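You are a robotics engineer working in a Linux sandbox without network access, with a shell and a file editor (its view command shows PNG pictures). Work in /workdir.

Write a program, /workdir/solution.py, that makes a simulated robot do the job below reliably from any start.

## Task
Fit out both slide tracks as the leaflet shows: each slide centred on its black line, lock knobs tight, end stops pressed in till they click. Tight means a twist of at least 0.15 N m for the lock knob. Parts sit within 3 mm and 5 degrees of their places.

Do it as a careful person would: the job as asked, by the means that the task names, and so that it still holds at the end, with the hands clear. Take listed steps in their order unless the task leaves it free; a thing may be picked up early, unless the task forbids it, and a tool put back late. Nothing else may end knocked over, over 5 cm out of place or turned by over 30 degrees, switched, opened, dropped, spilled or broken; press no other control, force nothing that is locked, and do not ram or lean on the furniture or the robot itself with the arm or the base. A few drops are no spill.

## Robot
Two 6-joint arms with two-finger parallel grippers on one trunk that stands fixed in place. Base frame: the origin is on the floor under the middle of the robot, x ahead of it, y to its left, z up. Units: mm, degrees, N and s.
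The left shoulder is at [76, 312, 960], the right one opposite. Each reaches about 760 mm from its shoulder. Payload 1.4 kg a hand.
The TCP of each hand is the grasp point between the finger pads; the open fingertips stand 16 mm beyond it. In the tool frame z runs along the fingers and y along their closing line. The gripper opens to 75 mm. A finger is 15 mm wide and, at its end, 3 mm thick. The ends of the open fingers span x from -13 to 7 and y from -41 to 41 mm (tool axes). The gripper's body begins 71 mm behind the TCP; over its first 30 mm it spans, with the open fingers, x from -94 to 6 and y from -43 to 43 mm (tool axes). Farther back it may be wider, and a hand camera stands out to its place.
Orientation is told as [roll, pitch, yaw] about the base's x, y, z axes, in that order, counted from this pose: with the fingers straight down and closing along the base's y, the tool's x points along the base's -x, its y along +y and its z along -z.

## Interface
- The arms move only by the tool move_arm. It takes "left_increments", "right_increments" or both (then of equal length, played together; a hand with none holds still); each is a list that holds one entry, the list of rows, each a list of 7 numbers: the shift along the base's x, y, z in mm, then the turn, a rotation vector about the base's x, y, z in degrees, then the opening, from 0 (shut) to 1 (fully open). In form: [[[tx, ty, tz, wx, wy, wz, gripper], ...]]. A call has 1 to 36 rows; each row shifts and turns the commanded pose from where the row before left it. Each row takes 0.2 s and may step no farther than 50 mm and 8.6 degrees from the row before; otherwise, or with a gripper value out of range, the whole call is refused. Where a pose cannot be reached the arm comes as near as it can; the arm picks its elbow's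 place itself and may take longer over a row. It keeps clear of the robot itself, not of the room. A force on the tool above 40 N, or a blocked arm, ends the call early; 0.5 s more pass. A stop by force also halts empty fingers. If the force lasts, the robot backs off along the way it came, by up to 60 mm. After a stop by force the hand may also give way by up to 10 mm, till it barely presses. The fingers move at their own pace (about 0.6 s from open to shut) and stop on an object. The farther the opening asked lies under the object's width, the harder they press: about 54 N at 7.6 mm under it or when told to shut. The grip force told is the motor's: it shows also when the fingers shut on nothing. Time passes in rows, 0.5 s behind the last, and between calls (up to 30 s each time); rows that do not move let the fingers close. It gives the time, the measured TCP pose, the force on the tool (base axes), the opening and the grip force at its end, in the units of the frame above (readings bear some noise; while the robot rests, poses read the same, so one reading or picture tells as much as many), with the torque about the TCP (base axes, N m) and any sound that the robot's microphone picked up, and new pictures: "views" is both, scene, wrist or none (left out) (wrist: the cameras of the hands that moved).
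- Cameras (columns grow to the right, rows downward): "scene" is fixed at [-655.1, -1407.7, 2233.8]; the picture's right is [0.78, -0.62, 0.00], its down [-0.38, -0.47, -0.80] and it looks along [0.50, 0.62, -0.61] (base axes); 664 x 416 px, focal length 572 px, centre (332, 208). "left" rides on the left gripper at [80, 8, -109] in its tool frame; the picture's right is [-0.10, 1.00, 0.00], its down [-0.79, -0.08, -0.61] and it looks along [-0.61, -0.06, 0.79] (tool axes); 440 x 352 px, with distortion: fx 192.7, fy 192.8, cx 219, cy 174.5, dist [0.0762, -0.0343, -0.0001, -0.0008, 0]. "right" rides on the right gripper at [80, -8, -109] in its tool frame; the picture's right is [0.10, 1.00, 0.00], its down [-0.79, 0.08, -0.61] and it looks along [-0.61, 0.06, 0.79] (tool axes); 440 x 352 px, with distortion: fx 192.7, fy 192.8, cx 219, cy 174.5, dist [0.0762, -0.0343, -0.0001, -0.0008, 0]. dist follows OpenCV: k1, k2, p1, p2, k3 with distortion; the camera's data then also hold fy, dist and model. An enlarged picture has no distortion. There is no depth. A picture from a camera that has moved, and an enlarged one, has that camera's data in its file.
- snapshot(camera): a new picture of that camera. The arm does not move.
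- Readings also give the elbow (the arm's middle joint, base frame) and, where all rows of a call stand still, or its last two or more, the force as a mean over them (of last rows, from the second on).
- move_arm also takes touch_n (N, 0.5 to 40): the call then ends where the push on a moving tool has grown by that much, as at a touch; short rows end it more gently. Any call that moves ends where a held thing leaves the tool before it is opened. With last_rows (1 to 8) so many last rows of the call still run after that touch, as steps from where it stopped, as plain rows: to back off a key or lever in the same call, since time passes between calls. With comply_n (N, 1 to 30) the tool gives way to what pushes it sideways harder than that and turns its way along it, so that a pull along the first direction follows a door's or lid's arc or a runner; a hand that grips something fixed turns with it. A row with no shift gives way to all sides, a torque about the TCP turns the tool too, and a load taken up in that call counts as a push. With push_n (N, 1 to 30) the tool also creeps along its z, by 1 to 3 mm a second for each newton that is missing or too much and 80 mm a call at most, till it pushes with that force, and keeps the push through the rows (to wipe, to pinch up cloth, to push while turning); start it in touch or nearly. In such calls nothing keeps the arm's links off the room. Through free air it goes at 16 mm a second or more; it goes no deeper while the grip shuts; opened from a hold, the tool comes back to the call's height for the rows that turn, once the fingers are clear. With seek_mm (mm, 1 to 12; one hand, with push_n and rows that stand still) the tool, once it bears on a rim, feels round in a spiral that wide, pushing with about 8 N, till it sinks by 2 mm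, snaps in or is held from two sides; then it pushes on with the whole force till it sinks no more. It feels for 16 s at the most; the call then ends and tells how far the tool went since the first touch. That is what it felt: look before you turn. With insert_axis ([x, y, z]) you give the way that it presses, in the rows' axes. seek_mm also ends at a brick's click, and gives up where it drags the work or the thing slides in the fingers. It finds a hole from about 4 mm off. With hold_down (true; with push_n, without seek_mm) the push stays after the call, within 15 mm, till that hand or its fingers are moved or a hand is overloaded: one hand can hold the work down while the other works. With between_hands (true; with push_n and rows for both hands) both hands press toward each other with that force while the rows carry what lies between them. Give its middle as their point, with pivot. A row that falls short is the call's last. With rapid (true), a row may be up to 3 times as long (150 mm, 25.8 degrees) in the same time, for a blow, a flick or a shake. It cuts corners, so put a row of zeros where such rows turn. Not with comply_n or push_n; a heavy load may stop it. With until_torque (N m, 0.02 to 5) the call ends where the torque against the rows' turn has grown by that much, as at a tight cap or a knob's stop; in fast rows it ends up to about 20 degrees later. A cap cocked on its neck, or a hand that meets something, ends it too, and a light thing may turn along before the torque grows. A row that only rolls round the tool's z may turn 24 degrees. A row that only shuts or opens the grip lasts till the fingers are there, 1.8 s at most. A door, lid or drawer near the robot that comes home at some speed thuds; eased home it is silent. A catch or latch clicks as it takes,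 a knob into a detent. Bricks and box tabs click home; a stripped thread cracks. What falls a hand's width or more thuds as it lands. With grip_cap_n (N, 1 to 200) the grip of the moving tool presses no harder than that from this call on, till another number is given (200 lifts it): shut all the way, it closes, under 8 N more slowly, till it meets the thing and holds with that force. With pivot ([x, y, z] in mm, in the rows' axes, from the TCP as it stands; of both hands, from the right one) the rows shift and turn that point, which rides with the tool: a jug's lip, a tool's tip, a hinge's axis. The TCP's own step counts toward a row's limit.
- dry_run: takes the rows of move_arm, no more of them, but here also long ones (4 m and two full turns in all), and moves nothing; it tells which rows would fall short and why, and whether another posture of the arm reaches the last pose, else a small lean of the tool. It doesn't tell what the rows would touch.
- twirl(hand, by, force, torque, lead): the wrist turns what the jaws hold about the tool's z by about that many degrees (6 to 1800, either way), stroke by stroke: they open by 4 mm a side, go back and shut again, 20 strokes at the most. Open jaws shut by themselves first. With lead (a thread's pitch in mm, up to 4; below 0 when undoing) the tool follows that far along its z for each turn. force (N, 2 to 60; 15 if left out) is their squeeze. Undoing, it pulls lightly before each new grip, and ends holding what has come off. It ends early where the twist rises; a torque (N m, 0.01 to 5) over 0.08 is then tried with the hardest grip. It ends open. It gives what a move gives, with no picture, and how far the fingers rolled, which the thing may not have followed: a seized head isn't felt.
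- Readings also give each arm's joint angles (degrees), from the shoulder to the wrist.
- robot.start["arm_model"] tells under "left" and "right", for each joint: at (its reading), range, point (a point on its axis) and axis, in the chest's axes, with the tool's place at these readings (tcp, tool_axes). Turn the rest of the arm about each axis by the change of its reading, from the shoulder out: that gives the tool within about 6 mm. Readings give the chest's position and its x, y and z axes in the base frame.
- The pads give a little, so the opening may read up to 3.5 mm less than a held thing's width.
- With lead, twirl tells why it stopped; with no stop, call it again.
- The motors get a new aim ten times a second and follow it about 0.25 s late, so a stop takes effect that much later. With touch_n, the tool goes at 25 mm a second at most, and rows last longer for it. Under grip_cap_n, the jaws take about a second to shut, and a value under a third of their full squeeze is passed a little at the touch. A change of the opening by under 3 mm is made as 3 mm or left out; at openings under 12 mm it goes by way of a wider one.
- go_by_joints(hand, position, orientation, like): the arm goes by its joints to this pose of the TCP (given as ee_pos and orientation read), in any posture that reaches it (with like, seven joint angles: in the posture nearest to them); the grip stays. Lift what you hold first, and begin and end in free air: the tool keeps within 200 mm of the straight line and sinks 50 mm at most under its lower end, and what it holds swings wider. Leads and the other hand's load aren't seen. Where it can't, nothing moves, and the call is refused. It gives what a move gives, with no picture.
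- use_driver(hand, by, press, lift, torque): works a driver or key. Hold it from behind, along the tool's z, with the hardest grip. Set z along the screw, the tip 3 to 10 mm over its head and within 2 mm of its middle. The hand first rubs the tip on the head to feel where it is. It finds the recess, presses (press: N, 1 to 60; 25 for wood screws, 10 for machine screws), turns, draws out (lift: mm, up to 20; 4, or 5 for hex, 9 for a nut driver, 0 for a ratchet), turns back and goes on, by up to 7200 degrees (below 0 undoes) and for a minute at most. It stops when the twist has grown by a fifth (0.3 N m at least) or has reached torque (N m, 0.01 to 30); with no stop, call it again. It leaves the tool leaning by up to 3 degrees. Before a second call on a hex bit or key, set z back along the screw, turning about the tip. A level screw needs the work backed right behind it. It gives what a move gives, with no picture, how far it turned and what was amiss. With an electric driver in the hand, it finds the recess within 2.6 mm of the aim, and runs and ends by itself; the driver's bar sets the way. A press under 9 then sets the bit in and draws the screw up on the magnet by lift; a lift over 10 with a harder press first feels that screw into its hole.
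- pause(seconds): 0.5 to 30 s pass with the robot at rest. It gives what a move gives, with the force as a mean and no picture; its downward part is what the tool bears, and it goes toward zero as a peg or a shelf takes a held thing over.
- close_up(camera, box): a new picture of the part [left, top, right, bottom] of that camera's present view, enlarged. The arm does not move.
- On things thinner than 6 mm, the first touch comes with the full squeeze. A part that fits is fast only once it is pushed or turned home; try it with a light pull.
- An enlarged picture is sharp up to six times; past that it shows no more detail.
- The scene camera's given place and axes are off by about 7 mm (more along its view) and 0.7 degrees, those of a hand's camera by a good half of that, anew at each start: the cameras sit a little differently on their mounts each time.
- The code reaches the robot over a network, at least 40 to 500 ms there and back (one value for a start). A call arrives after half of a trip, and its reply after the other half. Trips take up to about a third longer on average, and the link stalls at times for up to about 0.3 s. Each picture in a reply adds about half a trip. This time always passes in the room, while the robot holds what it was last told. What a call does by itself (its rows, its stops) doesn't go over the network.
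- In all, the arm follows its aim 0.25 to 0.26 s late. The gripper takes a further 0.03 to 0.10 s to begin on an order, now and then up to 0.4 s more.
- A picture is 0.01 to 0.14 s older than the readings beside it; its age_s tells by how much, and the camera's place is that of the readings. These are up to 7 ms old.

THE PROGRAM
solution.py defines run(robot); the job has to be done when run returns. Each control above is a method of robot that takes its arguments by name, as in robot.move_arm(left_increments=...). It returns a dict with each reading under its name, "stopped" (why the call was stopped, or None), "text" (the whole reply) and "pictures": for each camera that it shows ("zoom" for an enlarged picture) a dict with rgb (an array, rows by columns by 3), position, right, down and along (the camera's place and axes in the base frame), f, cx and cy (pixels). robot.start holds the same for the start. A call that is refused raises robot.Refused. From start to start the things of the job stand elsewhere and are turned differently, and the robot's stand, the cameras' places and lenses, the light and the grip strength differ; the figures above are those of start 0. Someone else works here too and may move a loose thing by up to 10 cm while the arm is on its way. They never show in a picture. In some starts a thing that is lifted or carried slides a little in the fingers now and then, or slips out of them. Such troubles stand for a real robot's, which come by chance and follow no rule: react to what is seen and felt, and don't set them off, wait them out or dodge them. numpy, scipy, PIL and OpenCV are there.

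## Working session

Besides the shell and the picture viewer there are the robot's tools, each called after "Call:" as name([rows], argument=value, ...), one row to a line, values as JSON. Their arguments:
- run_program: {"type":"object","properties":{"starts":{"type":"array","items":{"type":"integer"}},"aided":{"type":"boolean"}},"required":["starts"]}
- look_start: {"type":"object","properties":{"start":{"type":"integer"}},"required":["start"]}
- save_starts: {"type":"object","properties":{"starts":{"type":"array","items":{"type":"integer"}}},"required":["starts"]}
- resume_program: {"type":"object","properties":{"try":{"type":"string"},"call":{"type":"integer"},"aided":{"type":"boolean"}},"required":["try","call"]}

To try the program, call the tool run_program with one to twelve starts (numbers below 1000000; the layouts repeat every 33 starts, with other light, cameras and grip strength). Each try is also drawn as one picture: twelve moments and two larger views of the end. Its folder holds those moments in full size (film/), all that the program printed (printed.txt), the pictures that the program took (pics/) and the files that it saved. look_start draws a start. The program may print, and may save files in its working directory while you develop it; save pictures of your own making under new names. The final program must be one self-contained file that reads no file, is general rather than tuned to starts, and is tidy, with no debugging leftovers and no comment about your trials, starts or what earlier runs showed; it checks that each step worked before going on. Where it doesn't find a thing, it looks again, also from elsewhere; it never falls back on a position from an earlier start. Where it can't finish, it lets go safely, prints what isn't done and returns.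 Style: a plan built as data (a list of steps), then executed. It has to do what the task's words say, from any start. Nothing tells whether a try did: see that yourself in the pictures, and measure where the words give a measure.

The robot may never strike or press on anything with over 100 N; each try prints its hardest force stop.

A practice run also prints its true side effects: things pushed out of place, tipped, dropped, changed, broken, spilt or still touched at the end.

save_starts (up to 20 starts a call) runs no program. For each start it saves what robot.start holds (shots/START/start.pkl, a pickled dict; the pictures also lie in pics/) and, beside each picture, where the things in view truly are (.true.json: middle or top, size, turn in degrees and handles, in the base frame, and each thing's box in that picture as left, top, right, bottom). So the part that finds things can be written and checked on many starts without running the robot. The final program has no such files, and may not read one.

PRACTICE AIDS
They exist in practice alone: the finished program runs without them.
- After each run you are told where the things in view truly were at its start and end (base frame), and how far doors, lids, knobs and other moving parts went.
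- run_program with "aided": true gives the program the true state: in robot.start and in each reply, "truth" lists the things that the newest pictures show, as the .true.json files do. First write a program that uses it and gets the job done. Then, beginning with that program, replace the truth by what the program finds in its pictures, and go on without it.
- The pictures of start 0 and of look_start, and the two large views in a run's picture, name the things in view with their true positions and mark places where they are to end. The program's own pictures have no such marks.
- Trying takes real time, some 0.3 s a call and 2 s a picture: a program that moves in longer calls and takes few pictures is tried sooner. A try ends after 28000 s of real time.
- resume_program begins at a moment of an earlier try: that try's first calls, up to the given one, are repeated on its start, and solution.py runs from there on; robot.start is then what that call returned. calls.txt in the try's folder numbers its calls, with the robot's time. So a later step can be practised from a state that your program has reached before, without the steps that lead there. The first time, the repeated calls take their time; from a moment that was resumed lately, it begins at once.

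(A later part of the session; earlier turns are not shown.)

```bash
cd /workdir && ls && wc -l src/*.py exp/dev.py
```

```text
build.sh
dev.txt
exp
old
pics
runs
shots
solution.py
src
start0
tmp
   120 src/a_geom.py
   289 src/b_vision.py
   128 src/c_models.py
   240 src/d_arm.py
   401 src/e_bench.py
   111 src/f_plan.py
   168 src/g_hands.py
   377 src/h_fit.py
    60 src/z_run.py
   134 exp/dev.py
  2028 total
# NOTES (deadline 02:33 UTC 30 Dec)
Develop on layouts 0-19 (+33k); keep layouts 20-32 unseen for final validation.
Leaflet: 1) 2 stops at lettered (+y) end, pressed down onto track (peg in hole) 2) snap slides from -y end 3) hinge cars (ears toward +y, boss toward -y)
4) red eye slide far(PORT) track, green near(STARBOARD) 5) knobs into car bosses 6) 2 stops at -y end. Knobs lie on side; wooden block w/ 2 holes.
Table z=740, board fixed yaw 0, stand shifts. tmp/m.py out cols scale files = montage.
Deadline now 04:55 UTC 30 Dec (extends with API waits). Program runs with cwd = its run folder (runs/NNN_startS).
src/geom.py (FK/IK ok), src/vision.py (Shape/View/fit_shape edge fitter works). tmp/lib.py offline helpers (draw, mont, bundle), tmp/lg.py shots().
Unreachable rows reset the commanded pose -> check IK always. J4 limit 88 limits vertical tool when high.
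Pose error = joint offsets + base shift(5-10mm)/tilt(1deg) + cam mount (+backlash .1deg); residual .7mm/.1deg.
Board frame (centre top, z=752): x+-95,y+-230,th12; tracks x=+-48 hw12 z7..12, taper from y141.5 to 150 (hw 9), web hw3 at nose; holes y+-128 r3.5; lines y=-75,0,75 hw2 x+-91; screws (+-83,+-218) r4
slides: L16(hinge31) w17 lips 0..6.2 (inner 6.5) slot to 12.8 (hw12.45) roof 18; snap stud r4 z22-25 cone r8; eye lug +-14x+-5 to z40 hole z29 r6.7; hinge ears x-29.2..-5.4 y4.6..9.5 z44 (hole x-17.5 z33.7 r3.5) boss x18.6 r7.6 z31.5 chamfer r4.3
stop: x+-12,y+-17, legs inner 12.6 to z12.3, roof 23 (round 2), peg below. knob: pin r3 z0-12, shank r6 ->28, head r12.8 ->42. block 32x90x16 holes +-29 at board+(70,330)
=> slide standing on board can be pushed on rail.
```

```bash
cd /workdir && cat src/a_*.py src/b_*.py
```

```text
"""Fits out two slide tracks with end stops, slides and lock knobs, as the leaflet shows.

All places are in the board's frame: origin in the middle of its top, y along the tracks toward the lettering,
z up. Each arm learns its own errors from pictures of the board, and every part is located in the hand's camera
before it is gripped, while it is held and after it is let go. Units: mm, degrees, N.
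"""
import itertools
import math
from contextlib import contextmanager
from dataclasses import dataclass, field

import cv2
import numpy as np
from scipy.spatial import ConvexHull
from scipy.spatial.transform import Rotation


# ---------------------------------------------------------------- frames and the arm's kinematics

X, Y, Z = np.eye(3)
inv = np.linalg.inv
norm = np.linalg.norm


def unit(vector):
    return np.asarray(vector, float) / norm(vector)


def rot(vector):
    return cv2.Rodrigues(np.radians(np.asarray(vector, float)))[0]


def rotvec(matrix):
    return Rotation.from_matrix(matrix[:3, :3]).as_rotvec(degrees=True)


def pose(position=(0, 0, 0), rotation=None):
    frame = np.eye(4)
    frame[:3, 3] = position
    if rotation is not None:
        frame[:3, :3] = rotation
    return frame


def turn(axis, degrees):
    """Frames turned about the x, y or z axis (0, 1, 2)."""
    angle = np.radians(degrees)
    frames = np.tile(np.eye(4), np.shape(angle) + (1, 1))
    a, b = (axis + 1) % 3, (axis + 2) % 3
    frames[..., a, a] = frames[..., b, b] = np.cos(angle)
    frames[..., b, a] = np.sin(angle)
    frames[..., a, b] = -np.sin(angle)
    return frames


def apply(frame, points):
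    points = np.asarray(points, float)
    shift = frame[..., None, :3, 3] if points.ndim > 1 else frame[..., :3, 3]
    return points @ frame[..., :3, :3].swapaxes(-1, -2) + shift


def nudged(frame, step):
    """The frame shifted and turned in its own axes."""
    return frame @ pose(step[:3], rot(step[3:]))


def offset(frame, other):
    """The step, in the frame's axes, that takes it to the other one."""
    change = inv(frame) @ other
    return np.concatenate([change[:3, 3], rotvec(change)])


def difference(frame, other):
    """The shift and the turn, in the outer axes, that take a frame to the other one."""
    return np.concatenate([other[:3, 3] - frame[:3, 3], rotvec(other[:3, :3] @ frame[:3, :3].T)])


def turn_between(a, b):
    """The shortest rotation that takes direction a to direction b."""
    axis = np.cross(unit(a), unit(b))
    sine = norm(axis)
    return np.eye(3) if sine < 1e-9 else rot(axis / sine * math.degrees(math.atan2(sine, unit(a) @ unit(b))))


def heading(vector):
    return math.degrees(math.atan2(vector[1], vector[0]))


TOOL_DOWN = turn(1, 180.0)
SHOULDER = {"left": pose([60, 300, 960]), "right": pose([60, -300, 960])}
SHOULDER_OUT, UPPER_ARM, FOREARM, ELBOW_BEND, WRIST = 20.0, 264.0, 252.2, 13.76, 73.4
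WRIST_IN_TOOL = np.array([-44.0, 0.0, -166.9])
LINKS = [(2, pose(), 0.0), (1, pose(X * SHOULDER_OUT), 0.0), (1, pose(Z * UPPER_ARM), -ELBOW_BEND),
         (1, pose(Z * FOREARM), ELBOW_BEND), (0, pose(Z * WRIST), 0.0), (2, pose(), 0.0)]
JOINT_LOW = np.array([-148.0, -88.0, 2.0, -88.0, -88.0, -118.0])
JOINT_HIGH = np.array([148.0, 118.0, 175.0, 88.0, 88.0, 118.0])


def link_frames(joints):
    """The frames behind the six joints and then the tool's, in the shoulder's frame."""
    frames = [pose()]
    for k, (axis, shift, bend) in enumerate(LINKS):
        frames.append(frames[-1] @ shift @ turn(axis, joints[..., k] + bend))
    return frames[1:] + [frames[-1] @ pose(-WRIST_IN_TOOL)]


def joints_for(tool):
    """The joint angles for tool poses in the shoulder's frame; not a number beyond the arm's length."""
    x, y, z = np.moveaxis(apply(tool, WRIST_IN_TOOL), -1, 0)
    swing = np.arctan2(y, x)
    local = turn(2, -np.degrees(swing)) @ tool
    pitch = np.arctan2(local[..., 0, 2], local[..., 2, 2]) % (2 * np.pi)
    side = -np.arcsin(np.clip(local[..., 1, 2], -1, 1))
    roll = np.arctan2(local[..., 1, 0], local[..., 1, 1])
    out, up = np.hypot(x, y) - SHOULDER_OUT - WRIST * np.sin(pitch), z - WRIST * np.cos(pitch)
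    cosine = (out ** 2 + up ** 2 - UPPER_ARM ** 2 - FOREARM ** 2) / (2 * UPPER_ARM * FOREARM)
    bend = np.arccos(np.where(np.abs(cosine) <= 1, cosine, np.nan))
    shoulder = np.arctan2(out, up) - np.arctan2(FOREARM * np.sin(bend), UPPER_ARM + FOREARM * cosine)
    elbow = bend + math.radians(ELBOW_BEND)
    return np.degrees(np.stack([swing, shoulder, elbow, pitch - shoulder - elbow, side, roll], axis=-1))


# ---------------------------------------------------------------- shapes and their edges

class Solid:
    """A convex body: its bounding planes and its edges (start, end, two face normals, rounding, outline side)."""

    def __init__(self, corners, edges=(), rounding=0.0):
        self.corners = np.asarray(corners, float)
        self.planes = np.unique(ConvexHull(self.corners).equations.round(5), axis=0)
        self.edges = edges
        self.rounding = rounding


def prism(outline, z0, z1, rounding=0.0):
    """An upright prism over a counter-clockwise outline."""
    low = np.array([[x, y, z0] for x, y in outline], float)
    high = low + Z * (z1 - z0)
    out = [unit(np.cross(low[(i + 1) % len(low)] - low[i], Z)) for i in range(len(low))]
    edges = []
    for i in range(len(low)):
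        j = (i + 1) % len(low)
        edges += [(low[i], low[j], out[i], -Z, rounding, 0), (high[i], high[j], out[i], Z, rounding, 0),
                  (low[j], high[j], out[i], out[j], rounding, 0)]
    return Solid(np.vstack([low, high]), edges, rounding)


def box(x0, x1, y0, y1, z0, z1, rounding=0.0):
    (x0, x1), (y0, y1) = sorted((x0, x1)), sorted((y0, y1))
    return prism([(x0, y0), (x1, y0), (x1, y1), (x0, y1)], z0, z1, rounding)


def ring(centre, radius, a=X, b=Y, count=16):
    angles = np.linspace(0, 2 * np.pi, count, endpoint=False)[:, None]
    return np.asarray(centre, float) + radius / math.cos(math.pi / count) * (np.cos(angles) * a + np.sin(angles) * b)


def stroke(start, end, normal=Z):
    return np.asarray(start, float), np.asarray(end, float), normal, normal, 0.0, 0


def drawn(loop, normal):
    """The edges of a closed line on a flat face."""
    return [stroke(a, b, normal) for a, b in zip(loop, np.roll(loop, -1, axis=0))]


def cylinder(x, y, radius, z0, z1):
    low, high = np.array([x, y, z0], float), np.array([x, y, z1], float)
    count = 16 if radius < 6 else 28
    edges = drawn(ring(low, radius, count=count), -Z) + drawn(ring(high, radius, count=count), Z)
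    edges += [(low, high, X, X, radius, side) for side in (1, -1)]
    return Solid(np.vstack([ring(low, 0.98 * radius), ring(high, 0.98 * radius)]), edges)


def plain(solid):
    """The solid without edges: it only hides what is behind it."""
    return Solid(solid.corners)


class Shape:
    """A union of solids, with points strung along the edges that a camera can see."""

    def __init__(self, solids, lines=(), spacing=1.5):
        self.solids = solids
        self.corners = np.vstack([solid.corners for solid in solids])
        self.middle = (self.corners.min(0) + self.corners.max(0)) / 2
        self.planes = np.vstack([solid.planes for solid in solids])
        self.first_plane = np.cumsum([0] + [len(solid.planes) for solid in solids[:-1]])
        self.slack = np.concatenate([np.full(len(s.planes), 0.15 + 0.4 * s.rounding) for s in solids])
        edges = [edge for solid in solids for edge in solid.edges] + list(lines)
        if edges:
            self.string_points(edges, spacing)

    def string_points(self, edges, spacing):
        start, end, first, second, rounding, side = (np.array(column, float) for column in zip(*edges))
        counts = np.maximum(1, norm(end - start, axis=1) // spacing).astype(int)
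        edge = np.repeat(np.arange(len(counts)), counts)
        share = np.concatenate([(np.arange(count) + 0.5) / count for count in counts])
        points = start[edge] + share[:, None] * (end - start)[edge]
        across, outward = 0.4 * (first - second)[edge], 0.4 * (first + second)[edge]
        sharp = norm(across, axis=1) > 0.01
        seam = sharp & (self.contains(points + across) | self.contains(points - across)) & ~self.contains(points + outward)
        edge, self.points = edge[~seam], points[~seam]
        self.tangents = ((end - start) / norm(end - start, axis=1)[:, None])[edge]
        self.first, self.second, self.rounding, self.side = first[edge], second[edge], rounding[edge], side[edge]

    def contains(self, points):
        height = points @ self.planes[:, :3].T + self.planes[:, 3]
        return np.maximum.reduceat(height, self.first_plane, axis=1).min(1) < 0

    def hides(self, points, eye):
        """Which points the shape covers as seen from the eye (all in the shape's axes)."""
        here = points @ self.planes[:, :3].T + self.planes[:, 3] + self.slack
        rise = self.planes[:, :3] @ eye + self.planes[:, 3] + self.slack - here
        crossing = -here / np.where(np.abs(rise) < 1e-9, 1e-9, rise)
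        enter = np.maximum.reduceat(np.where(rise < 0, crossing, 0.0), self.first_plane, axis=1)
        leave = np.minimum.reduceat(np.where(rise >= 0, crossing, 1.0), self.first_plane, axis=1)
        return (np.maximum(enter, 0) < np.minimum(leave, 1)).any(1)

    def seen_from(self, eye):
        """The visible edge points, moved onto the rounded outline, and their directions."""
        ray = self.points - eye
        outward = self.first + self.second
        aside = np.cross(self.tangents, ray)
        aside /= norm(aside, axis=1)[:, None] + 1e-9
        round_side = self.side != 0
        aside *= np.where(round_side, self.side, np.sign((aside * outward).sum(1)))[:, None]
        on_outline = round_side | ((self.first * ray).sum(1) * (self.second * ray).sum(1) < 0)
        bulge = np.where(on_outline[:, None], aside, outward / math.sqrt(2)) - outward * ~round_side[:, None]
        points = self.points + self.rounding[:, None] * bulge
        visible = ~self.hides(points, eye)
        return points[visible], self.tangents[visible]


# ---------------------------------------------------------------- pictures, and fitting shapes to them

FULL_PICTURE = (0, 0, 440, 352)


class View:
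    """An undistorted picture. Covers are (shape, pose in the camera) pairs that may stand in front of things."""

    BINS = 8

    def __init__(self, picture, covers=()):
        self.rgb = np.ascontiguousarray(picture["rgb"], np.uint8)
        self.f = float(picture["f"])
        self.centre = np.array([picture["cx"], picture["cy"]], float) - 0.5
        self.size = np.array(self.rgb.shape[1::-1])
        self.covers = list(covers)
        smooth = cv2.GaussianBlur(np.sqrt(self.rgb.astype(np.float32) + 12) * 22, (0, 0), 0.8)
        self.gx = cv2.Scharr(smooth, cv2.CV_32F, 1, 0) / 32
        self.gy = cv2.Scharr(smooth, cv2.CV_32F, 0, 1) / 32
        self.slope = np.sqrt((self.gx ** 2 + self.gy ** 2).sum(2))
        self.grain = max(0.5, float(np.percentile(self.slope, 30)) * 1.15)
        self.responses = {}

    def project(self, points):
        return points[..., :2] / np.maximum(points[..., 2:], 1.0) * self.f + self.centre

    def ray(self, pixel):
        return np.append((np.asarray(pixel) - self.centre) / self.f, 1.0)

    def shows(self, points, covers=()):
        """Which points (camera axes) are in the picture and not covered."""
        pixels = self.project(points)
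        shown = (points[:, 2] > 15) & (pixels > 2).all(1) & (pixels < self.size - 3).all(1)
        for shape, frame in self.covers + list(covers):
            back = inv(frame)
            shown[shown] = ~shape.hides(apply(back, points[shown]), back[:3, 3])
        return shown

    def silhouette(self, placed):
        """A mask of the pixels that these (shape, pose in the camera) pairs fill."""
        mask = np.zeros(self.rgb.shape[:2], np.uint8)
        for shape, frame in placed:
            for solid in shape.solids:
                corners = apply(frame, solid.corners)
                if corners[:, 2].max() > 15:
                    cv2.fillConvexPoly(mask, cv2.convexHull(self.project(corners).round().astype(np.int32)), 1)
        return mask

    def outline(self, shape, frame, covers=()):
        """The visible edge points of a shape at this pose in the camera: in its axes, as pixels, and their normals."""
        points, tangents = shape.seen_from(inv(frame)[:3, 3])
        placed = apply(frame, points)
        pixels = self.project(placed)
        along = self.project(placed + 0.1 * tangents @ frame[:3, :3].T) - pixels
        length = norm(along, axis=1)
        keep = self.shows(placed, covers) & (length * placed[:, 2] > 0.025 * self.f)
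        return points[keep], pixels[keep], along[keep, ::-1] * [1, -1] / length[keep, None]

    def edges_near(self, pixels, normals, reach):
        """Offsets along each normal at which the picture has an edge of that direction, and their clearness."""
        steps = np.arange(-reach - 1, reach + 2, dtype=np.float32)
        grid = (pixels[:, None] + steps[None, :, None] * normals[:, None]).astype(np.float32)
        gx, gy = (cv2.remap(g, grid, None, cv2.INTER_CUBIC) for g in (self.gx, self.gy))
        nx, ny = normals[:, None, None, 0], normals[:, None, None, 1]
        across = norm(gx * nx + gy * ny, axis=2)
        along = norm(gx * ny - gy * nx, axis=2)[:, 1:-1]
        before, here, after = across[:, :-2], across[:, 1:-1], across[:, 2:]
        peak = (here > before) & (here >= after) & (here > 2.2 * along)
        offsets = steps[1:-1] + 0.5 * (after - before) / np.maximum(2 * here - before - after, 1e-6) * peak
        return offsets, peak * np.clip((here / self.grain - 2) / 4, 0, 1)

    def response(self, shrink):
        """For each edge direction, a shrunken map of how near a clear edge of that direction is."""
        if shrink not in self.responses:
            maps = []
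            for angle in np.arange(self.BINS) * np.pi / self.BINS:
                across = norm(self.gx * math.cos(angle) + self.gy * math.sin(angle), axis=2)
                along = norm(self.gy * math.cos(angle) - self.gx * math.sin(angle), axis=2)
                clear = np.clip(((across - 1.7 * along) / self.grain - 1.5) / 5, 0, 1).astype(np.float32)
                clear = cv2.dilate(clear, np.ones((shrink | 1, shrink | 1), np.uint8))
                maps.append(cv2.GaussianBlur(clear, (0, 0), 0.6 * shrink)[::shrink, ::shrink])
            maps = np.array(maps)
            self.responses[shrink] = maps - 0.6 * maps.mean(0)
        return self.responses[shrink]

    def best_swing(self, shape, frame, reach, covers=(), shrink=3):
        """The swing about the camera, of up to reach pixels, that brings a shape onto most edges; and its score."""
        _, pixels, normals = self.outline(shape, frame, covers)
        count = len(pixels)
        if count < 12:
            return pose(), 0.0
        pixels, normals = pixels[::1 + count // 220], normals[::1 + count // 220]
        maps, reach = self.response(shrink), int(reach / shrink) + 1
        rows, columns = maps.shape[1:]
        bins = np.round(np.arctan2(normals[:, 1], normals[:, 0]) * self.BINS / np.pi).astype(int) % self.BINS
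        total = np.zeros((2 * reach + 1, 2 * reach + 1), np.float32)
        for (u, v), k in zip((np.round(pixels / shrink).astype(int) - reach).tolist(), bins.tolist()):
            u0, v0, u1, v1 = max(u, 0), max(v, 0), min(u + 2 * reach + 1, columns), min(v + 2 * reach + 1, rows)
            total[v0 - v:v1 - v, u0 - u:u1 - u] += maps[k, v0:v1, u0:u1]
        shift = (np.array(np.unravel_index(total.argmax(), total.shape))[::-1] - reach) * shrink
        middle = pixels.mean(0)
        swing = turn_between(self.ray(middle), self.ray(middle + shift))
        return pose(rotation=swing), float(total.max()) / len(pixels) * count ** 0.3

    def colour_share(self, mask, colour):
        """The share of the masked pixels that have this colour."""
        hue, saturation, value = cv2.cvtColor(self.rgb, cv2.COLOR_RGB2HSV)[mask > 0].astype(float).T
        if not len(hue):
            return 0.0
        if colour == "black":
            return float(np.mean(value < 0.62 * np.percentile(self.rgb.max(2), 65)))
        if colour == "pale":
            return float(np.mean((saturation < 100) & (value > 0.3 * np.median(self.rgb.max(2)))))
        middle, width, least = {"yellow": (25, 8, 105), "red": (178, 10, 105), "green": (70, 22, 80)}[colour]
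        return float(np.mean((np.abs((hue - middle + 90) % 180 - 90) <= width) & (saturation > least)))


@dataclass
class Fit:
    frame: np.ndarray
    score: float = 0.0
    count: int = 0
    information: np.ndarray = field(default_factory=lambda: np.zeros((6, 6)))

    @property
    def merit(self):
        return (self.score - 0.3) * self.count ** 0.4


def spread(shift, angle, axes=np.eye(3)):
    """The covariance of a pose with these standard errors along and about the given axes."""
    both = np.kron(np.eye(2), axes)
    return both @ np.diag(np.concatenate([np.broadcast_to(shift, 3), np.broadcast_to(angle, 3)]) ** 2.0) @ both.T


def carried(frame, covariance):
    """A pose's covariance in a frame's own axes, told in the outer ones."""
    adjoint = np.kron(np.eye(2), frame[:3, :3])
    adjoint[:3, 3:] = np.radians(np.cross(frame[:3, 3], frame[:3, :3].T).T)
    return adjoint @ covariance @ adjoint.T


def fit_shape(views, shape, frame, covariance, reaches=(8, 5, 3, 2), anchor=None, covers=()):
    """Refines a shape's pose in the camera so that its edges lie on those of the pictures (all from one place).

    The covariance, in the shape's axes, ties the pose to the anchor. The score is the share of the outline that
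    found an edge.
    """
    anchor, prior = frame if anchor is None else anchor, inv(covariance)
    for reach in reaches:
        found = []
        for view in views:
            points, pixels, normals = view.outline(shape, frame, covers)
            if len(points):
                offsets, clearness = view.edges_near(pixels, normals, reach)
                targets = offsets + ((pixels - view.centre) * normals).sum(1)[:, None]
                found.append((points, normals * view.f, targets, clearness))
        if sum(len(item[0]) for item in found) < 12:
            return Fit(frame)
        points, normals, targets, clearness = (np.concatenate(column) for column in zip(*found))
        rows = np.arange(len(points))
        for width in np.geomspace(0.8 * reach, max(0.7, 0.25 * reach), 5):
            placed = apply(frame, points)
            reading = (placed[:, :2] * normals).sum(1) / placed[:, 2]
            misses = targets - reading[:, None]
            weights = clearness / (1 + (misses / width) ** 2) ** 2
            pick = weights.argmax(1)
            miss, weight = misses[rows, pick], weights[rows, pick] / (2 * width) ** 2
            slope = (np.column_stack([normals, -reading]) / placed[:, 2:]) @ frame[:3, :3]
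            jacobian = np.hstack([slope, np.radians(np.cross(points, slope))])
            information = (jacobian.T * weight) @ jacobian
            pull = (jacobian.T * weight) @ miss + prior @ offset(frame, anchor)
            frame = nudged(frame, np.linalg.solve(information + prior, pull))
    score = np.minimum(2 * clearness[rows, pick], 1) * (np.abs(miss) < 1.5)
    return Fit(frame, float(score.mean()), len(points), information)
```

```bash
cd /workdir && cat src/c_*.py src/d_*.py
```

```text
# ---------------------------------------------------------------- the bench and the parts

BENCH = -12.0
BENCH_LOW, BENCH_HIGH = np.array([-240.0, -640.0]), np.array([335.0, 468.0])
BOARD_HALF = np.array([95.0, 230.0])
TRACK_X, TRACK_TOP, TRACK_END, STOP_Y = 48.0, 12.0, 150.0, 128.0
BOSS = np.array([18.6, 0.0, 31.5])
PIN_TIP = np.array([0.0, 0.0, -35.0])
SIDES = (1, -1)


def board_shape():
    solids, lines = [box(-95, 95, -230, 230, BENCH, 0)], []
    for x in (TRACK_X, -TRACK_X):
        solids += [box(x - 12, x + 12, -141.5, 141.5, 7, TRACK_TOP), plain(box(x - 5, x + 5, -141.5, 141.5, 0, 7))]
        for s in SIDES:
            nose = [(12, 141.5), (9, TRACK_END), (-9, TRACK_END), (-12, 141.5)]
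            solids.append(prism([(x + s * across, s * along) for across, along in nose], 7, TRACK_TOP))
            lines += drawn(ring((x, s * STOP_Y, TRACK_TOP), 3.5, count=12), Z)
    for y in (-75, 0, 75):
        lines += drawn([(-91, y - 2, 0), (91, y - 2, 0), (91, y + 2, 0), (-91, y + 2, 0)], Z)
    return Shape(solids, lines, spacing=3.5)


def runner(length):
    """The C-shaped body that every slide has."""
    return [box(-length, length, -17, 17, 12.8, 18, 0.5)] + [
        solid for s in SIDES for solid in (box(-length, length, s * 12.45, s * 17, 6.2, 12.8, 0.5),
                                           box(-length, length, s * 6.5, s * 17, 0, 6.2, 0.5))]


BOARD = board_shape()
SNAP = Shape(runner(16) + [cylinder(0, 0, 7.5, 18, 19.4), plain(cylinder(0, 0, 4.4, 18, 23)), plain(cylinder(0, 0, 3.6, 18, 25))],
             drawn(ring((0, 0, 25), 3.7), Z) + [stroke((-16, s * 17, z), (16, s * 17, z), s * Y) for s in SIDES for z in (6.2, 12.8)])
EYE = Shape(runner(16) + [box(-14, 14, -5, 5, 18, 40, 0.5)],
            [edge for s in SIDES for edge in drawn(ring((0, s * 5, 29), 6.7, X, Z), s * Y)])
CAR = Shape(runner(31) + [box(-29.2, -5.4, s * 4.6, s * 9.5, 18, 44.3, 0.5) for s in SIDES]
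            + [cylinder(BOSS[0], 0, 7.6, 18, BOSS[2])],
            [edge for s in SIDES for edge in drawn(ring((-17.5, s * 9.5, 33.7), 3.5, X, Z), s * Y)]
            + drawn(ring(BOSS, 4.3), Z))
STOP = Shape([box(-12, 12, -17, 17, 12.3, 23.2, 2)] + [box(-12, 12, s * 12.6, s * 17, 0, 12.3, 0.7) for s in SIDES])
KNOB = Shape([cylinder(0, 0, 12.8, -7, 7), cylinder(0, 0, 6, -23.5, -7), cylinder(0, 0, 3, PIN_TIP[2], -23.5)])

HOOD_FRAME = [box(-168, 142, -624, -509, BENCH, 24), box(-170, 130, -640, -513, BENCH, 176)]
NEXT_JOB = [box(-240, 335, -900, -624, BENCH, 40), box(60, 335, -900, -690, BENCH, 260)]
SCREW_BOX, WEBBING, KNOB_BLOCK = box(228, 295, -514, -406, BENCH, 30), cylinder(240, 350, 62, BENCH, 14), \
    box(53, 87, 282, 375, BENCH, 5)
FURNITURE = Shape([plain(solid) for solid in HOOD_FRAME + NEXT_JOB + [SCREW_BOX, WEBBING, KNOB_BLOCK]])
ROBOT_DECK = Shape([plain(box(-100, 170, -460, 460, 833, 905))])


def leaflet_shape(margin):
    """The leaning leaflet as a ramp of slabs, with the edges of its face."""
    xs = np.linspace(-96, 37, 14)
    solids = [box(a - margin, 96 + margin, -210 - margin, 210 + margin, 0, (b + 96) * 2) for a, b in zip(xs, xs[1:])]
    return Shape([plain(solid) for solid in solids])


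LEAFLET, LEAFLET_ANYWHERE = leaflet_shape(4), leaflet_shape(60)
LEAFLET_FACE = Shape([plain(box(0, 1, 0, 1, -2, -1))],
                     drawn([(-96, -210, 0), (37, -210, 265), (37, 210, 265), (-96, 210, 0)], -X), spacing=6)


# ---------------------------------------------------------------- the gripper, in the tool's axes

OPEN, SHUT = 75.0, -2.1
PAD = np.array([0.0, 0.0, 9.0])
FINGER_SECTIONS = [(16, -7, 2.7), (-12, -30, 7.5), (-45, -58, 21.1), (-60, -94, 28), (-71, -94, 28)]


def finger_shape(side):
    """One finger with its pad at y = 0, a little oversize. A section is (z, x of its back, thickness)."""
    rings = [[(x, side * y, z + 0.6) for x in (back - 0.6, 7) for y in (-0.6, thick + 0.6)]
             for z, back, thick in FINGER_SECTIONS]
    return Shape([Solid(a + b) for a, b in zip(rings, rings[1:])])


def finger_edges(gap):
    """The fingers' outline as the hand's own camera sees it."""
    lines = [((6, 3.1, 13), (6.1, 7, -9.5)), ((6.1, 8.5, -14.5), (6.4, 19, -40)), ((5.5, 0.9, 16), (5.8, 1.9, 16))]
    if gap > 5:
        lines += [((3, 0.1, 15.7), (-4.6, -0.15, 14.8)), ((-10.2, -0.1, 10.9), (-35.3, 1.05, -18.3))]
    return Shape([plain(box(-91, -90, 0, 1, -91, -90))],
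                 [stroke(*(np.add(ends, Y * gap / 2) * [1, s, 1]), X) for ends in lines for s in SIDES], spacing=0.9)


FINGERS = {side: finger_shape(side) for side in SIDES}
PALM = Shape([plain(box(-94, 11, -48, 48, -101, -70)), plain(cylinder(-44, 0, 32, -170, -101))])
TIP_POINTS = np.array([(x, y, z) for z, back, thick in ((16, -6, 2.7), (9, -12, 3.9), (2, -18, 5.1), (-5, -24, 6.3))
                       for x in np.linspace(back, 6, 5) for y in (0, thick)])
PAD_POINTS = np.array([(x, 0, z) for z in range(17, -30, -3) for x in np.linspace(0.85 * z - 22, 8, 12)])
FINGER_POINTS = np.array([(x, y, z) for z, back, thick in ((-16, -33, 9), (-30, -45, 15), (-45, -58, 21), (-60, -94, 28))
                          for x in np.linspace(back + 3, 3, 3 - z // 15) for y in (5, thick - 3)])
PALM_POINTS = np.array(list(itertools.product(np.linspace(-94, 6, 7), np.linspace(-43, 43, 6), (-71, -101))))
BOOM_POINTS = np.linspace((0, 0, -125), (70, 0, -122), 6)
CAMERA_POINTS = np.array([(88, 8, -119), (88, -8, -119)])


def gripper(gap):
    return [(FINGERS[s], pose(Y * s * gap / 2)) for s in SIDES] + [(PALM, pose())]


class Terrain:
    """The height of everything on the bench, on a grid."""

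    CELL, CORNER, SIZE = 2.0, np.array([-640.0, -900.0]), np.array([560, 820])

    def __init__(self, placed):
        self.maps = {0: np.full(self.SIZE, BENCH, np.float32)}
        bodies = [apply(frame, solid.corners) for shape, frame in placed for solid in shape.solids]
        for corners in sorted(bodies, key=lambda corners: corners[:, 2].max()):
            cells = ((corners[:, :2] - self.CORNER) / self.CELL * 16)[:, ::-1].astype(np.int32)
            cv2.fillConvexPoly(self.maps[0], cv2.convexHull(np.ascontiguousarray(cells)), float(corners[:, 2].max()), shift=4)

    def height(self, points, radius=0):
        """The greatest height within the radius of each point."""
        if radius not in self.maps:
            size = 2 * int(radius / self.CELL) + 1
            kernel = cv2.getStructuringElement(cv2.MORPH_ELLIPSE if radius < 20 else cv2.MORPH_RECT, (size, size))
            self.maps[radius] = cv2.dilate(self.maps[0], kernel)
        cells = np.clip(((points[..., :2] - self.CORNER) / self.CELL + 0.5).astype(int), 0, self.SIZE - 1)
        return self.maps[radius][cells[..., 0], cells[..., 1]]

    def headroom(self, points, radius, margin=0):
        """How far balls of that radius (last but one axis) could sink, keeping a margin to the sides."""
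        return (points[..., 2] - radius - self.height(points, radius + margin)).min(-1)


# ---------------------------------------------------------------- one arm: its errors, its moves and its camera

class Trouble(Exception):
    """Something went other than planned; a new look may mend it."""


JOINT_LAG = np.array([0.3, 0.7, 0.55, 0.35, 0.4, 0.4])
STIFFNESS = np.radians([80.0, 80.0, 80.0, 10.0, 10.0, 10.0])
ERROR_SIZES = np.array([2.0] * 6 + [30.0] * 3 + [1.5, 1.5, 4.0] + [1.0] * 3 + [0.4] * 3)
POSE_NOISE = spread(0.5, 0.1)


def camera_pose(picture):
    left, _, right = np.linalg.svd(np.array([picture["right"], picture["down"], picture["along"]]).T)
    return pose(picture["position"], left @ right)


def rows_through(aims, pace, grip):
    """The rows of move_arm that lead through these joint angles, at most pace mm each."""
    rows = []
    for start, end in zip(aims, aims[1:]):
        count = int(np.abs(end - start).max() // 8) + 1
        while np.abs(end - start).max() > 1e-6:
            tools = link_frames(np.linspace(start, end, count + 1))[-1]
            steps = np.array([difference(a, b) for a, b in zip(tools, tools[1:])])
            excess = max(norm(steps[:, :3], axis=1).max() / pace, norm(steps[:, 3:], axis=1).max() / min(8.2, pace / 3))
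            if excess <= 1:
                rows += [step + [grip] for step in steps.tolist()]
                break
            count = max(count + 1, int(count * excess))
    return rows


class Arm:
    def __init__(self, robot, hand):
        self.robot, self.hand = robot, hand
        self.side = 1 if hand == "left" else -1
        self.heard = ""
        self.read(robot.start)
        self.told_mount = inv(SHOULDER[hand] @ link_frames(self.joints)[-1]) @ camera_pose(robot.start["pictures"][hand])
        self.mount = self.told_mount
        self.base, self.errors, self.mend, self.sightings = SHOULDER[hand], np.zeros(18), pose(), []
        self.aim, self.halt = self.joints, None
        self.lag = np.array([JOINT_LAG, -JOINT_LAG])
        self.opening, self.load, self.held = OPEN, None, None

    def read(self, reply):
        turned = Rotation.from_euler("xyz", reply[self.hand + "_orientation"], degrees=True).as_matrix()
        self.joints = joints_for(inv(SHOULDER[self.hand]) @ pose(reply[self.hand + "_ee_pos"], turned) @ TOOL_DOWN)
        self.gap = reply[self.hand + "_finger_gap"]
        self.heard += str(reply.get("heard") or "")
        self.reply = reply

    # Where the arm truly is. Its errors are six joint offsets, a step of its base and a step of its tool;
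    # the mend is what the latest look showed beyond these.

    def frames(self, joints, errors=None):
        base, errors = (self.mend @ self.base, self.errors) if errors is None else (self.base, errors)
        frames = [nudged(base, errors[6:12]) @ frame for frame in link_frames(joints + errors[:6])]
        return frames[:-1] + [nudged(frames[-1], errors[12:])]

    @property
    def tool(self):
        return self.frames(self.joints)[-1]

    @property
    def camera(self):
        return self.tool @ self.mount

    def solve(self, tools):
        base = nudged(self.mend @ self.base, self.errors[6:12])
        return joints_for(inv(base) @ tools @ inv(nudged(pose(), self.errors[12:]))) - self.errors[:6]

    def strain(self, joints):
        """A cost for being near a joint's limit or full stretch; infinite where there is no room to work."""
        room = np.minimum(joints - JOINT_LOW, JOINT_HIGH - joints).min(-1)
        bend = joints[..., 2] - ELBOW_BEND + min(self.errors[2], 0)
        cost = np.maximum(12 - room, 0) * 0.15 + np.maximum(50 - bend, 0) ** 2 / 300 + np.maximum(bend - 125, 0) * 0.1
        return np.where((room > 3) & (bend > 14), cost, np.inf)

    def headroom(self, terrain, joints, gaps, load=None, margin=0):
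        """How far the arm could sink from each of these postures, with the load's points (tool axes) in the hand."""
        frames = self.frames(joints)
        tool = frames[-1]
        aside = (tool[:, :3, 1] * np.reshape(gaps, (-1, 1)) / 2)[:, None]
        groups = [(apply(tool, points * [1, s, 1]) + s * aside, radius)
                  for points, radius in ((TIP_POINTS, 2), (FINGER_POINTS, 6)) for s in SIDES]
        groups += [(apply(tool, PALM_POINTS), 8), (apply(tool, BOOM_POINTS), 12), (apply(tool, CAMERA_POINTS), 18),
                   (apply(frames[5], [(0, 0, 50), (0, 0, 0)]), 36), (apply(frames[3], [(0, 0, 0), (70, 0, 73)]), 44),
                   (apply(frames[2], [(0, 0, 130), (0, 0, 190)]), 44)]
        if load is not None:
            groups.append((apply(tool, load), 2))
        return np.min([terrain.headroom(points, radius, margin) for points, radius in groups], axis=0)

    # Learning the errors from pictures.

    def learn(self):
        """Fits the errors to all sightings: (joints, the camera's pose as seen, its covariance)."""
        joints = np.array([sighting[0] for sighting in self.sightings])
        back = inv(np.array([sighting[1] for sighting in self.sightings]))
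        weights = np.linalg.cholesky(inv(np.array([sighting[2] for sighting in self.sightings]) + POSE_NOISE))

        def misses(errors):
            change = back @ self.frames(joints, errors)[-1] @ self.mount
            steps = np.hstack([change[:, :3, 3], Rotation.from_matrix(change[:, :3, :3]).as_rotvec(degrees=True)])
            return np.einsum("nij,ni->nj", weights, steps)

        for _ in range(4):
            miss = misses(self.errors)
            trust = np.repeat(1 / (1 + (miss ** 2).sum(1) / 25), 6)
            slope = np.array([(misses(self.errors + 0.01 * step) - miss).ravel() / 0.01 for step in np.eye(18)])
            self.information = (slope * trust) @ slope.T + np.diag(ERROR_SIZES ** -2)
            self.errors = self.errors - np.linalg.solve(
                self.information, (slope * trust) @ miss.ravel() + self.errors / ERROR_SIZES ** 2)
        self.mend = pose()

    def doubt(self):
        """The covariance of the camera's present pose, in its own axes."""
        cameras = [self.frames(self.joints, self.errors + 0.01 * step)[-1] @ self.mount for step in np.eye(19, 18)]
        slope = np.array([offset(cameras[-1], camera) / 0.01 for camera in cameras[:-1]])
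        return slope.T @ inv(self.information) @ slope + POSE_NOISE

    def find_fingers(self):
        """Finds how the camera sits on the gripper from the outline of the open and the shut fingers."""
        anchor, covariance = inv(self.told_mount), spread(4, 0.35)
        frame = anchor
        for gap in (SHUT, OPEN):
            self.grip(max(gap, 0))
            view, edges = self.picture((120, 110, 320, 270), covered=False), finger_edges(gap)
            if gap == SHUT:
                frame = view.best_swing(edges, frame, 30)[0] @ frame
            fit = fit_shape([view], edges, frame, covariance, (10, 7, 4, 2, 2), anchor)
            if fit.score < 0.55:
                return False
            anchor = frame = fit.frame
            covariance = inv(inv(covariance) + fit.information) + spread(0.1, 0.02)
        self.mount = inv(frame)
        return True

    def picture(self, area=FULL_PICTURE, covered=True):
        picture = self.robot.close_up(camera=self.hand, box=[float(edge) for edge in area])["pictures"]["zoom"]
        self.joints = joints_for(inv(SHOULDER[self.hand]) @ camera_pose(picture) @ inv(self.told_mount))
        return View(picture, [(shape, inv(self.mount) @ frame) for shape, frame in gripper(self.gap) if covered])

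    def close_up(self, point, radius):
        """A picture of what lies within the radius of a point."""
        x, y, depth = apply(inv(self.camera), point)
        depth = max(depth, 40.0)
        half = np.clip(193 * radius * math.hypot(x, y, depth) / depth ** 2, 30, 176) * np.array([1.25, 1])
        middle = np.clip(np.array([x, y]) / depth * 193 + (219, 174.5), half, FULL_PICTURE[2:] - half)
        return self.picture([*(middle - half), *(middle + half)])

    # Moving. Each joint comes to rest short of its aim, so the aims lie that much beyond the goals.

    def send(self, rows, **options):
        for first in range(0, len(rows), 36):
            reply = self.robot.move_arm(**{self.hand + "_increments": [rows[first:first + 36]]}, **options)
            self.read(reply)
            if reply["stopped"] or any("out of reach" in key for key in reply):
                self.halt = reply["stopped"] or "out of reach"
                self.get_in_step()
                return False
        return True

    def still(self, count=1):
        return [[0.0] * 6 + [self.opening / OPEN]] * count

    def grip(self, opening, **options):
        self.opening = float(np.clip(opening, 0, OPEN))
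        return self.send(self.still(2), **options)

    def get_in_step(self):
        """Sets the robot's aim, which is unknown at first and after a call that ended early, to where the arm is."""
        tool = SHOULDER[self.hand] @ link_frames(self.joints)[-1] @ TOOL_DOWN
        turned = Rotation.from_matrix(tool[:3, :3]).as_euler("xyz", degrees=True)
        self.aim = self.joints
        try:
            self.read(self.robot.go_by_joints(hand=self.hand, position=tool[:3, 3].tolist(), orientation=turned.tolist(),
                                              like=list(self.reply[self.hand + "_joint angles"])))
        except self.robot.Refused:
            pass

    def drive(self, path, pace=40.0, free=True, winds=None, hold=1, **options):
        """Goes through a list of postures. In free air, what it misses the last one by improves the next aims.

        Winds are added to the aims, to press on something.
        """
        if not np.isfinite(path).all():
            raise Trouble("a place is out of reach")
        aims, here = [self.aim], self.joints
        for goal, wind in zip(path, np.zeros(np.shape(path)) if winds is None else winds):
            way = np.clip((goal - here) / 0.12, -1, 1)
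            lag = np.where(way > 0, self.lag[0], self.lag[1]) * np.abs(way)
            if winds is None and np.abs(here + lag - aims[-1]).max() > 0.3 and np.abs(goal - here).max() > 0.6:
                aims.append(here + lag)
            aims.append(goal + lag + wind)
            here = goal
        aims = np.clip(aims, JOINT_LOW + [0, 0, 16, 0, 0, 0], JOINT_HIGH)
        rows = rows_through(aims, pace, self.opening / OPEN)
        if rows and norm(rows[-1][:3]) > 8:
            rows[-1:] = [[share * step for step in rows[-1][:6]] + rows[-1][6:] for share in (0.7, 0.3)]
        self.aim = aims[-1]
        if not self.send(rows + self.still(hold), **options):
            return False
        if free:
            self.lag += 0.6 * (here - self.joints) * np.array([way > 0.5, way < -0.5])
            self.lag = np.clip(self.lag, -4 * JOINT_LAG, 4 * JOINT_LAG)
        return True

    def glide(self, goal, pace=15.0, free=True, **options):
        """Takes the tool to a pose in a straight line."""
        start = self.tool
        step = difference(start, goal)
        shares = np.linspace(0, 1, int(max(norm(step[:3]) / 30, norm(step[3:]) / 8)) + 2)[1:]
        tools = np.array([pose(start[:3, 3] + s * step[:3], rot(s * step[3:]) @ start[:3, :3]) for s in shares])
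        if not self.drive(self.solve(tools), pace, free, **options):
            raise Trouble(f"the {self.hand} arm was stopped: {self.halt}")

    def wind_up(self, joints, force, point, torque=(0, 0, 0)):
        """How far the joints' aims must lie beyond a posture for a point of the tool to exert a force and a torque."""
        frames = self.frames(joints)
        lever = apply(frames[-1], point) - np.array([frame[:3, 3] for frame in frames[:-1]])
        axes = np.array([frame[:3, axis] for frame, (axis, _, _) in zip(frames, LINKS)])
        return (axes * (np.cross(lever / 1000, force) + torque)).sum(1) / STIFFNESS

    def bear(self, steps, point, pace=8.0, hold=1):
        """Goes through (tool pose, force) steps in touch with the work. The forces act at a point of the tool."""
        path = self.solve(np.array([tool for tool, _ in steps]))
        winds = [self.wind_up(joints, force, point) for joints, (_, force) in zip(path, steps)]
        return self.drive(path, pace, False, winds, hold)

    def settle(self, goal, tolerance, point=PAD, tries=6):
        """Glides to a pose and corrects till a point of the tool is within the tolerance (per axis) of its place."""
        for _ in range(tries):
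            self.glide(goal)
            if (np.abs(apply(goal, point) - apply(self.tool, point)) <= tolerance).all():
                return True
        return False
```

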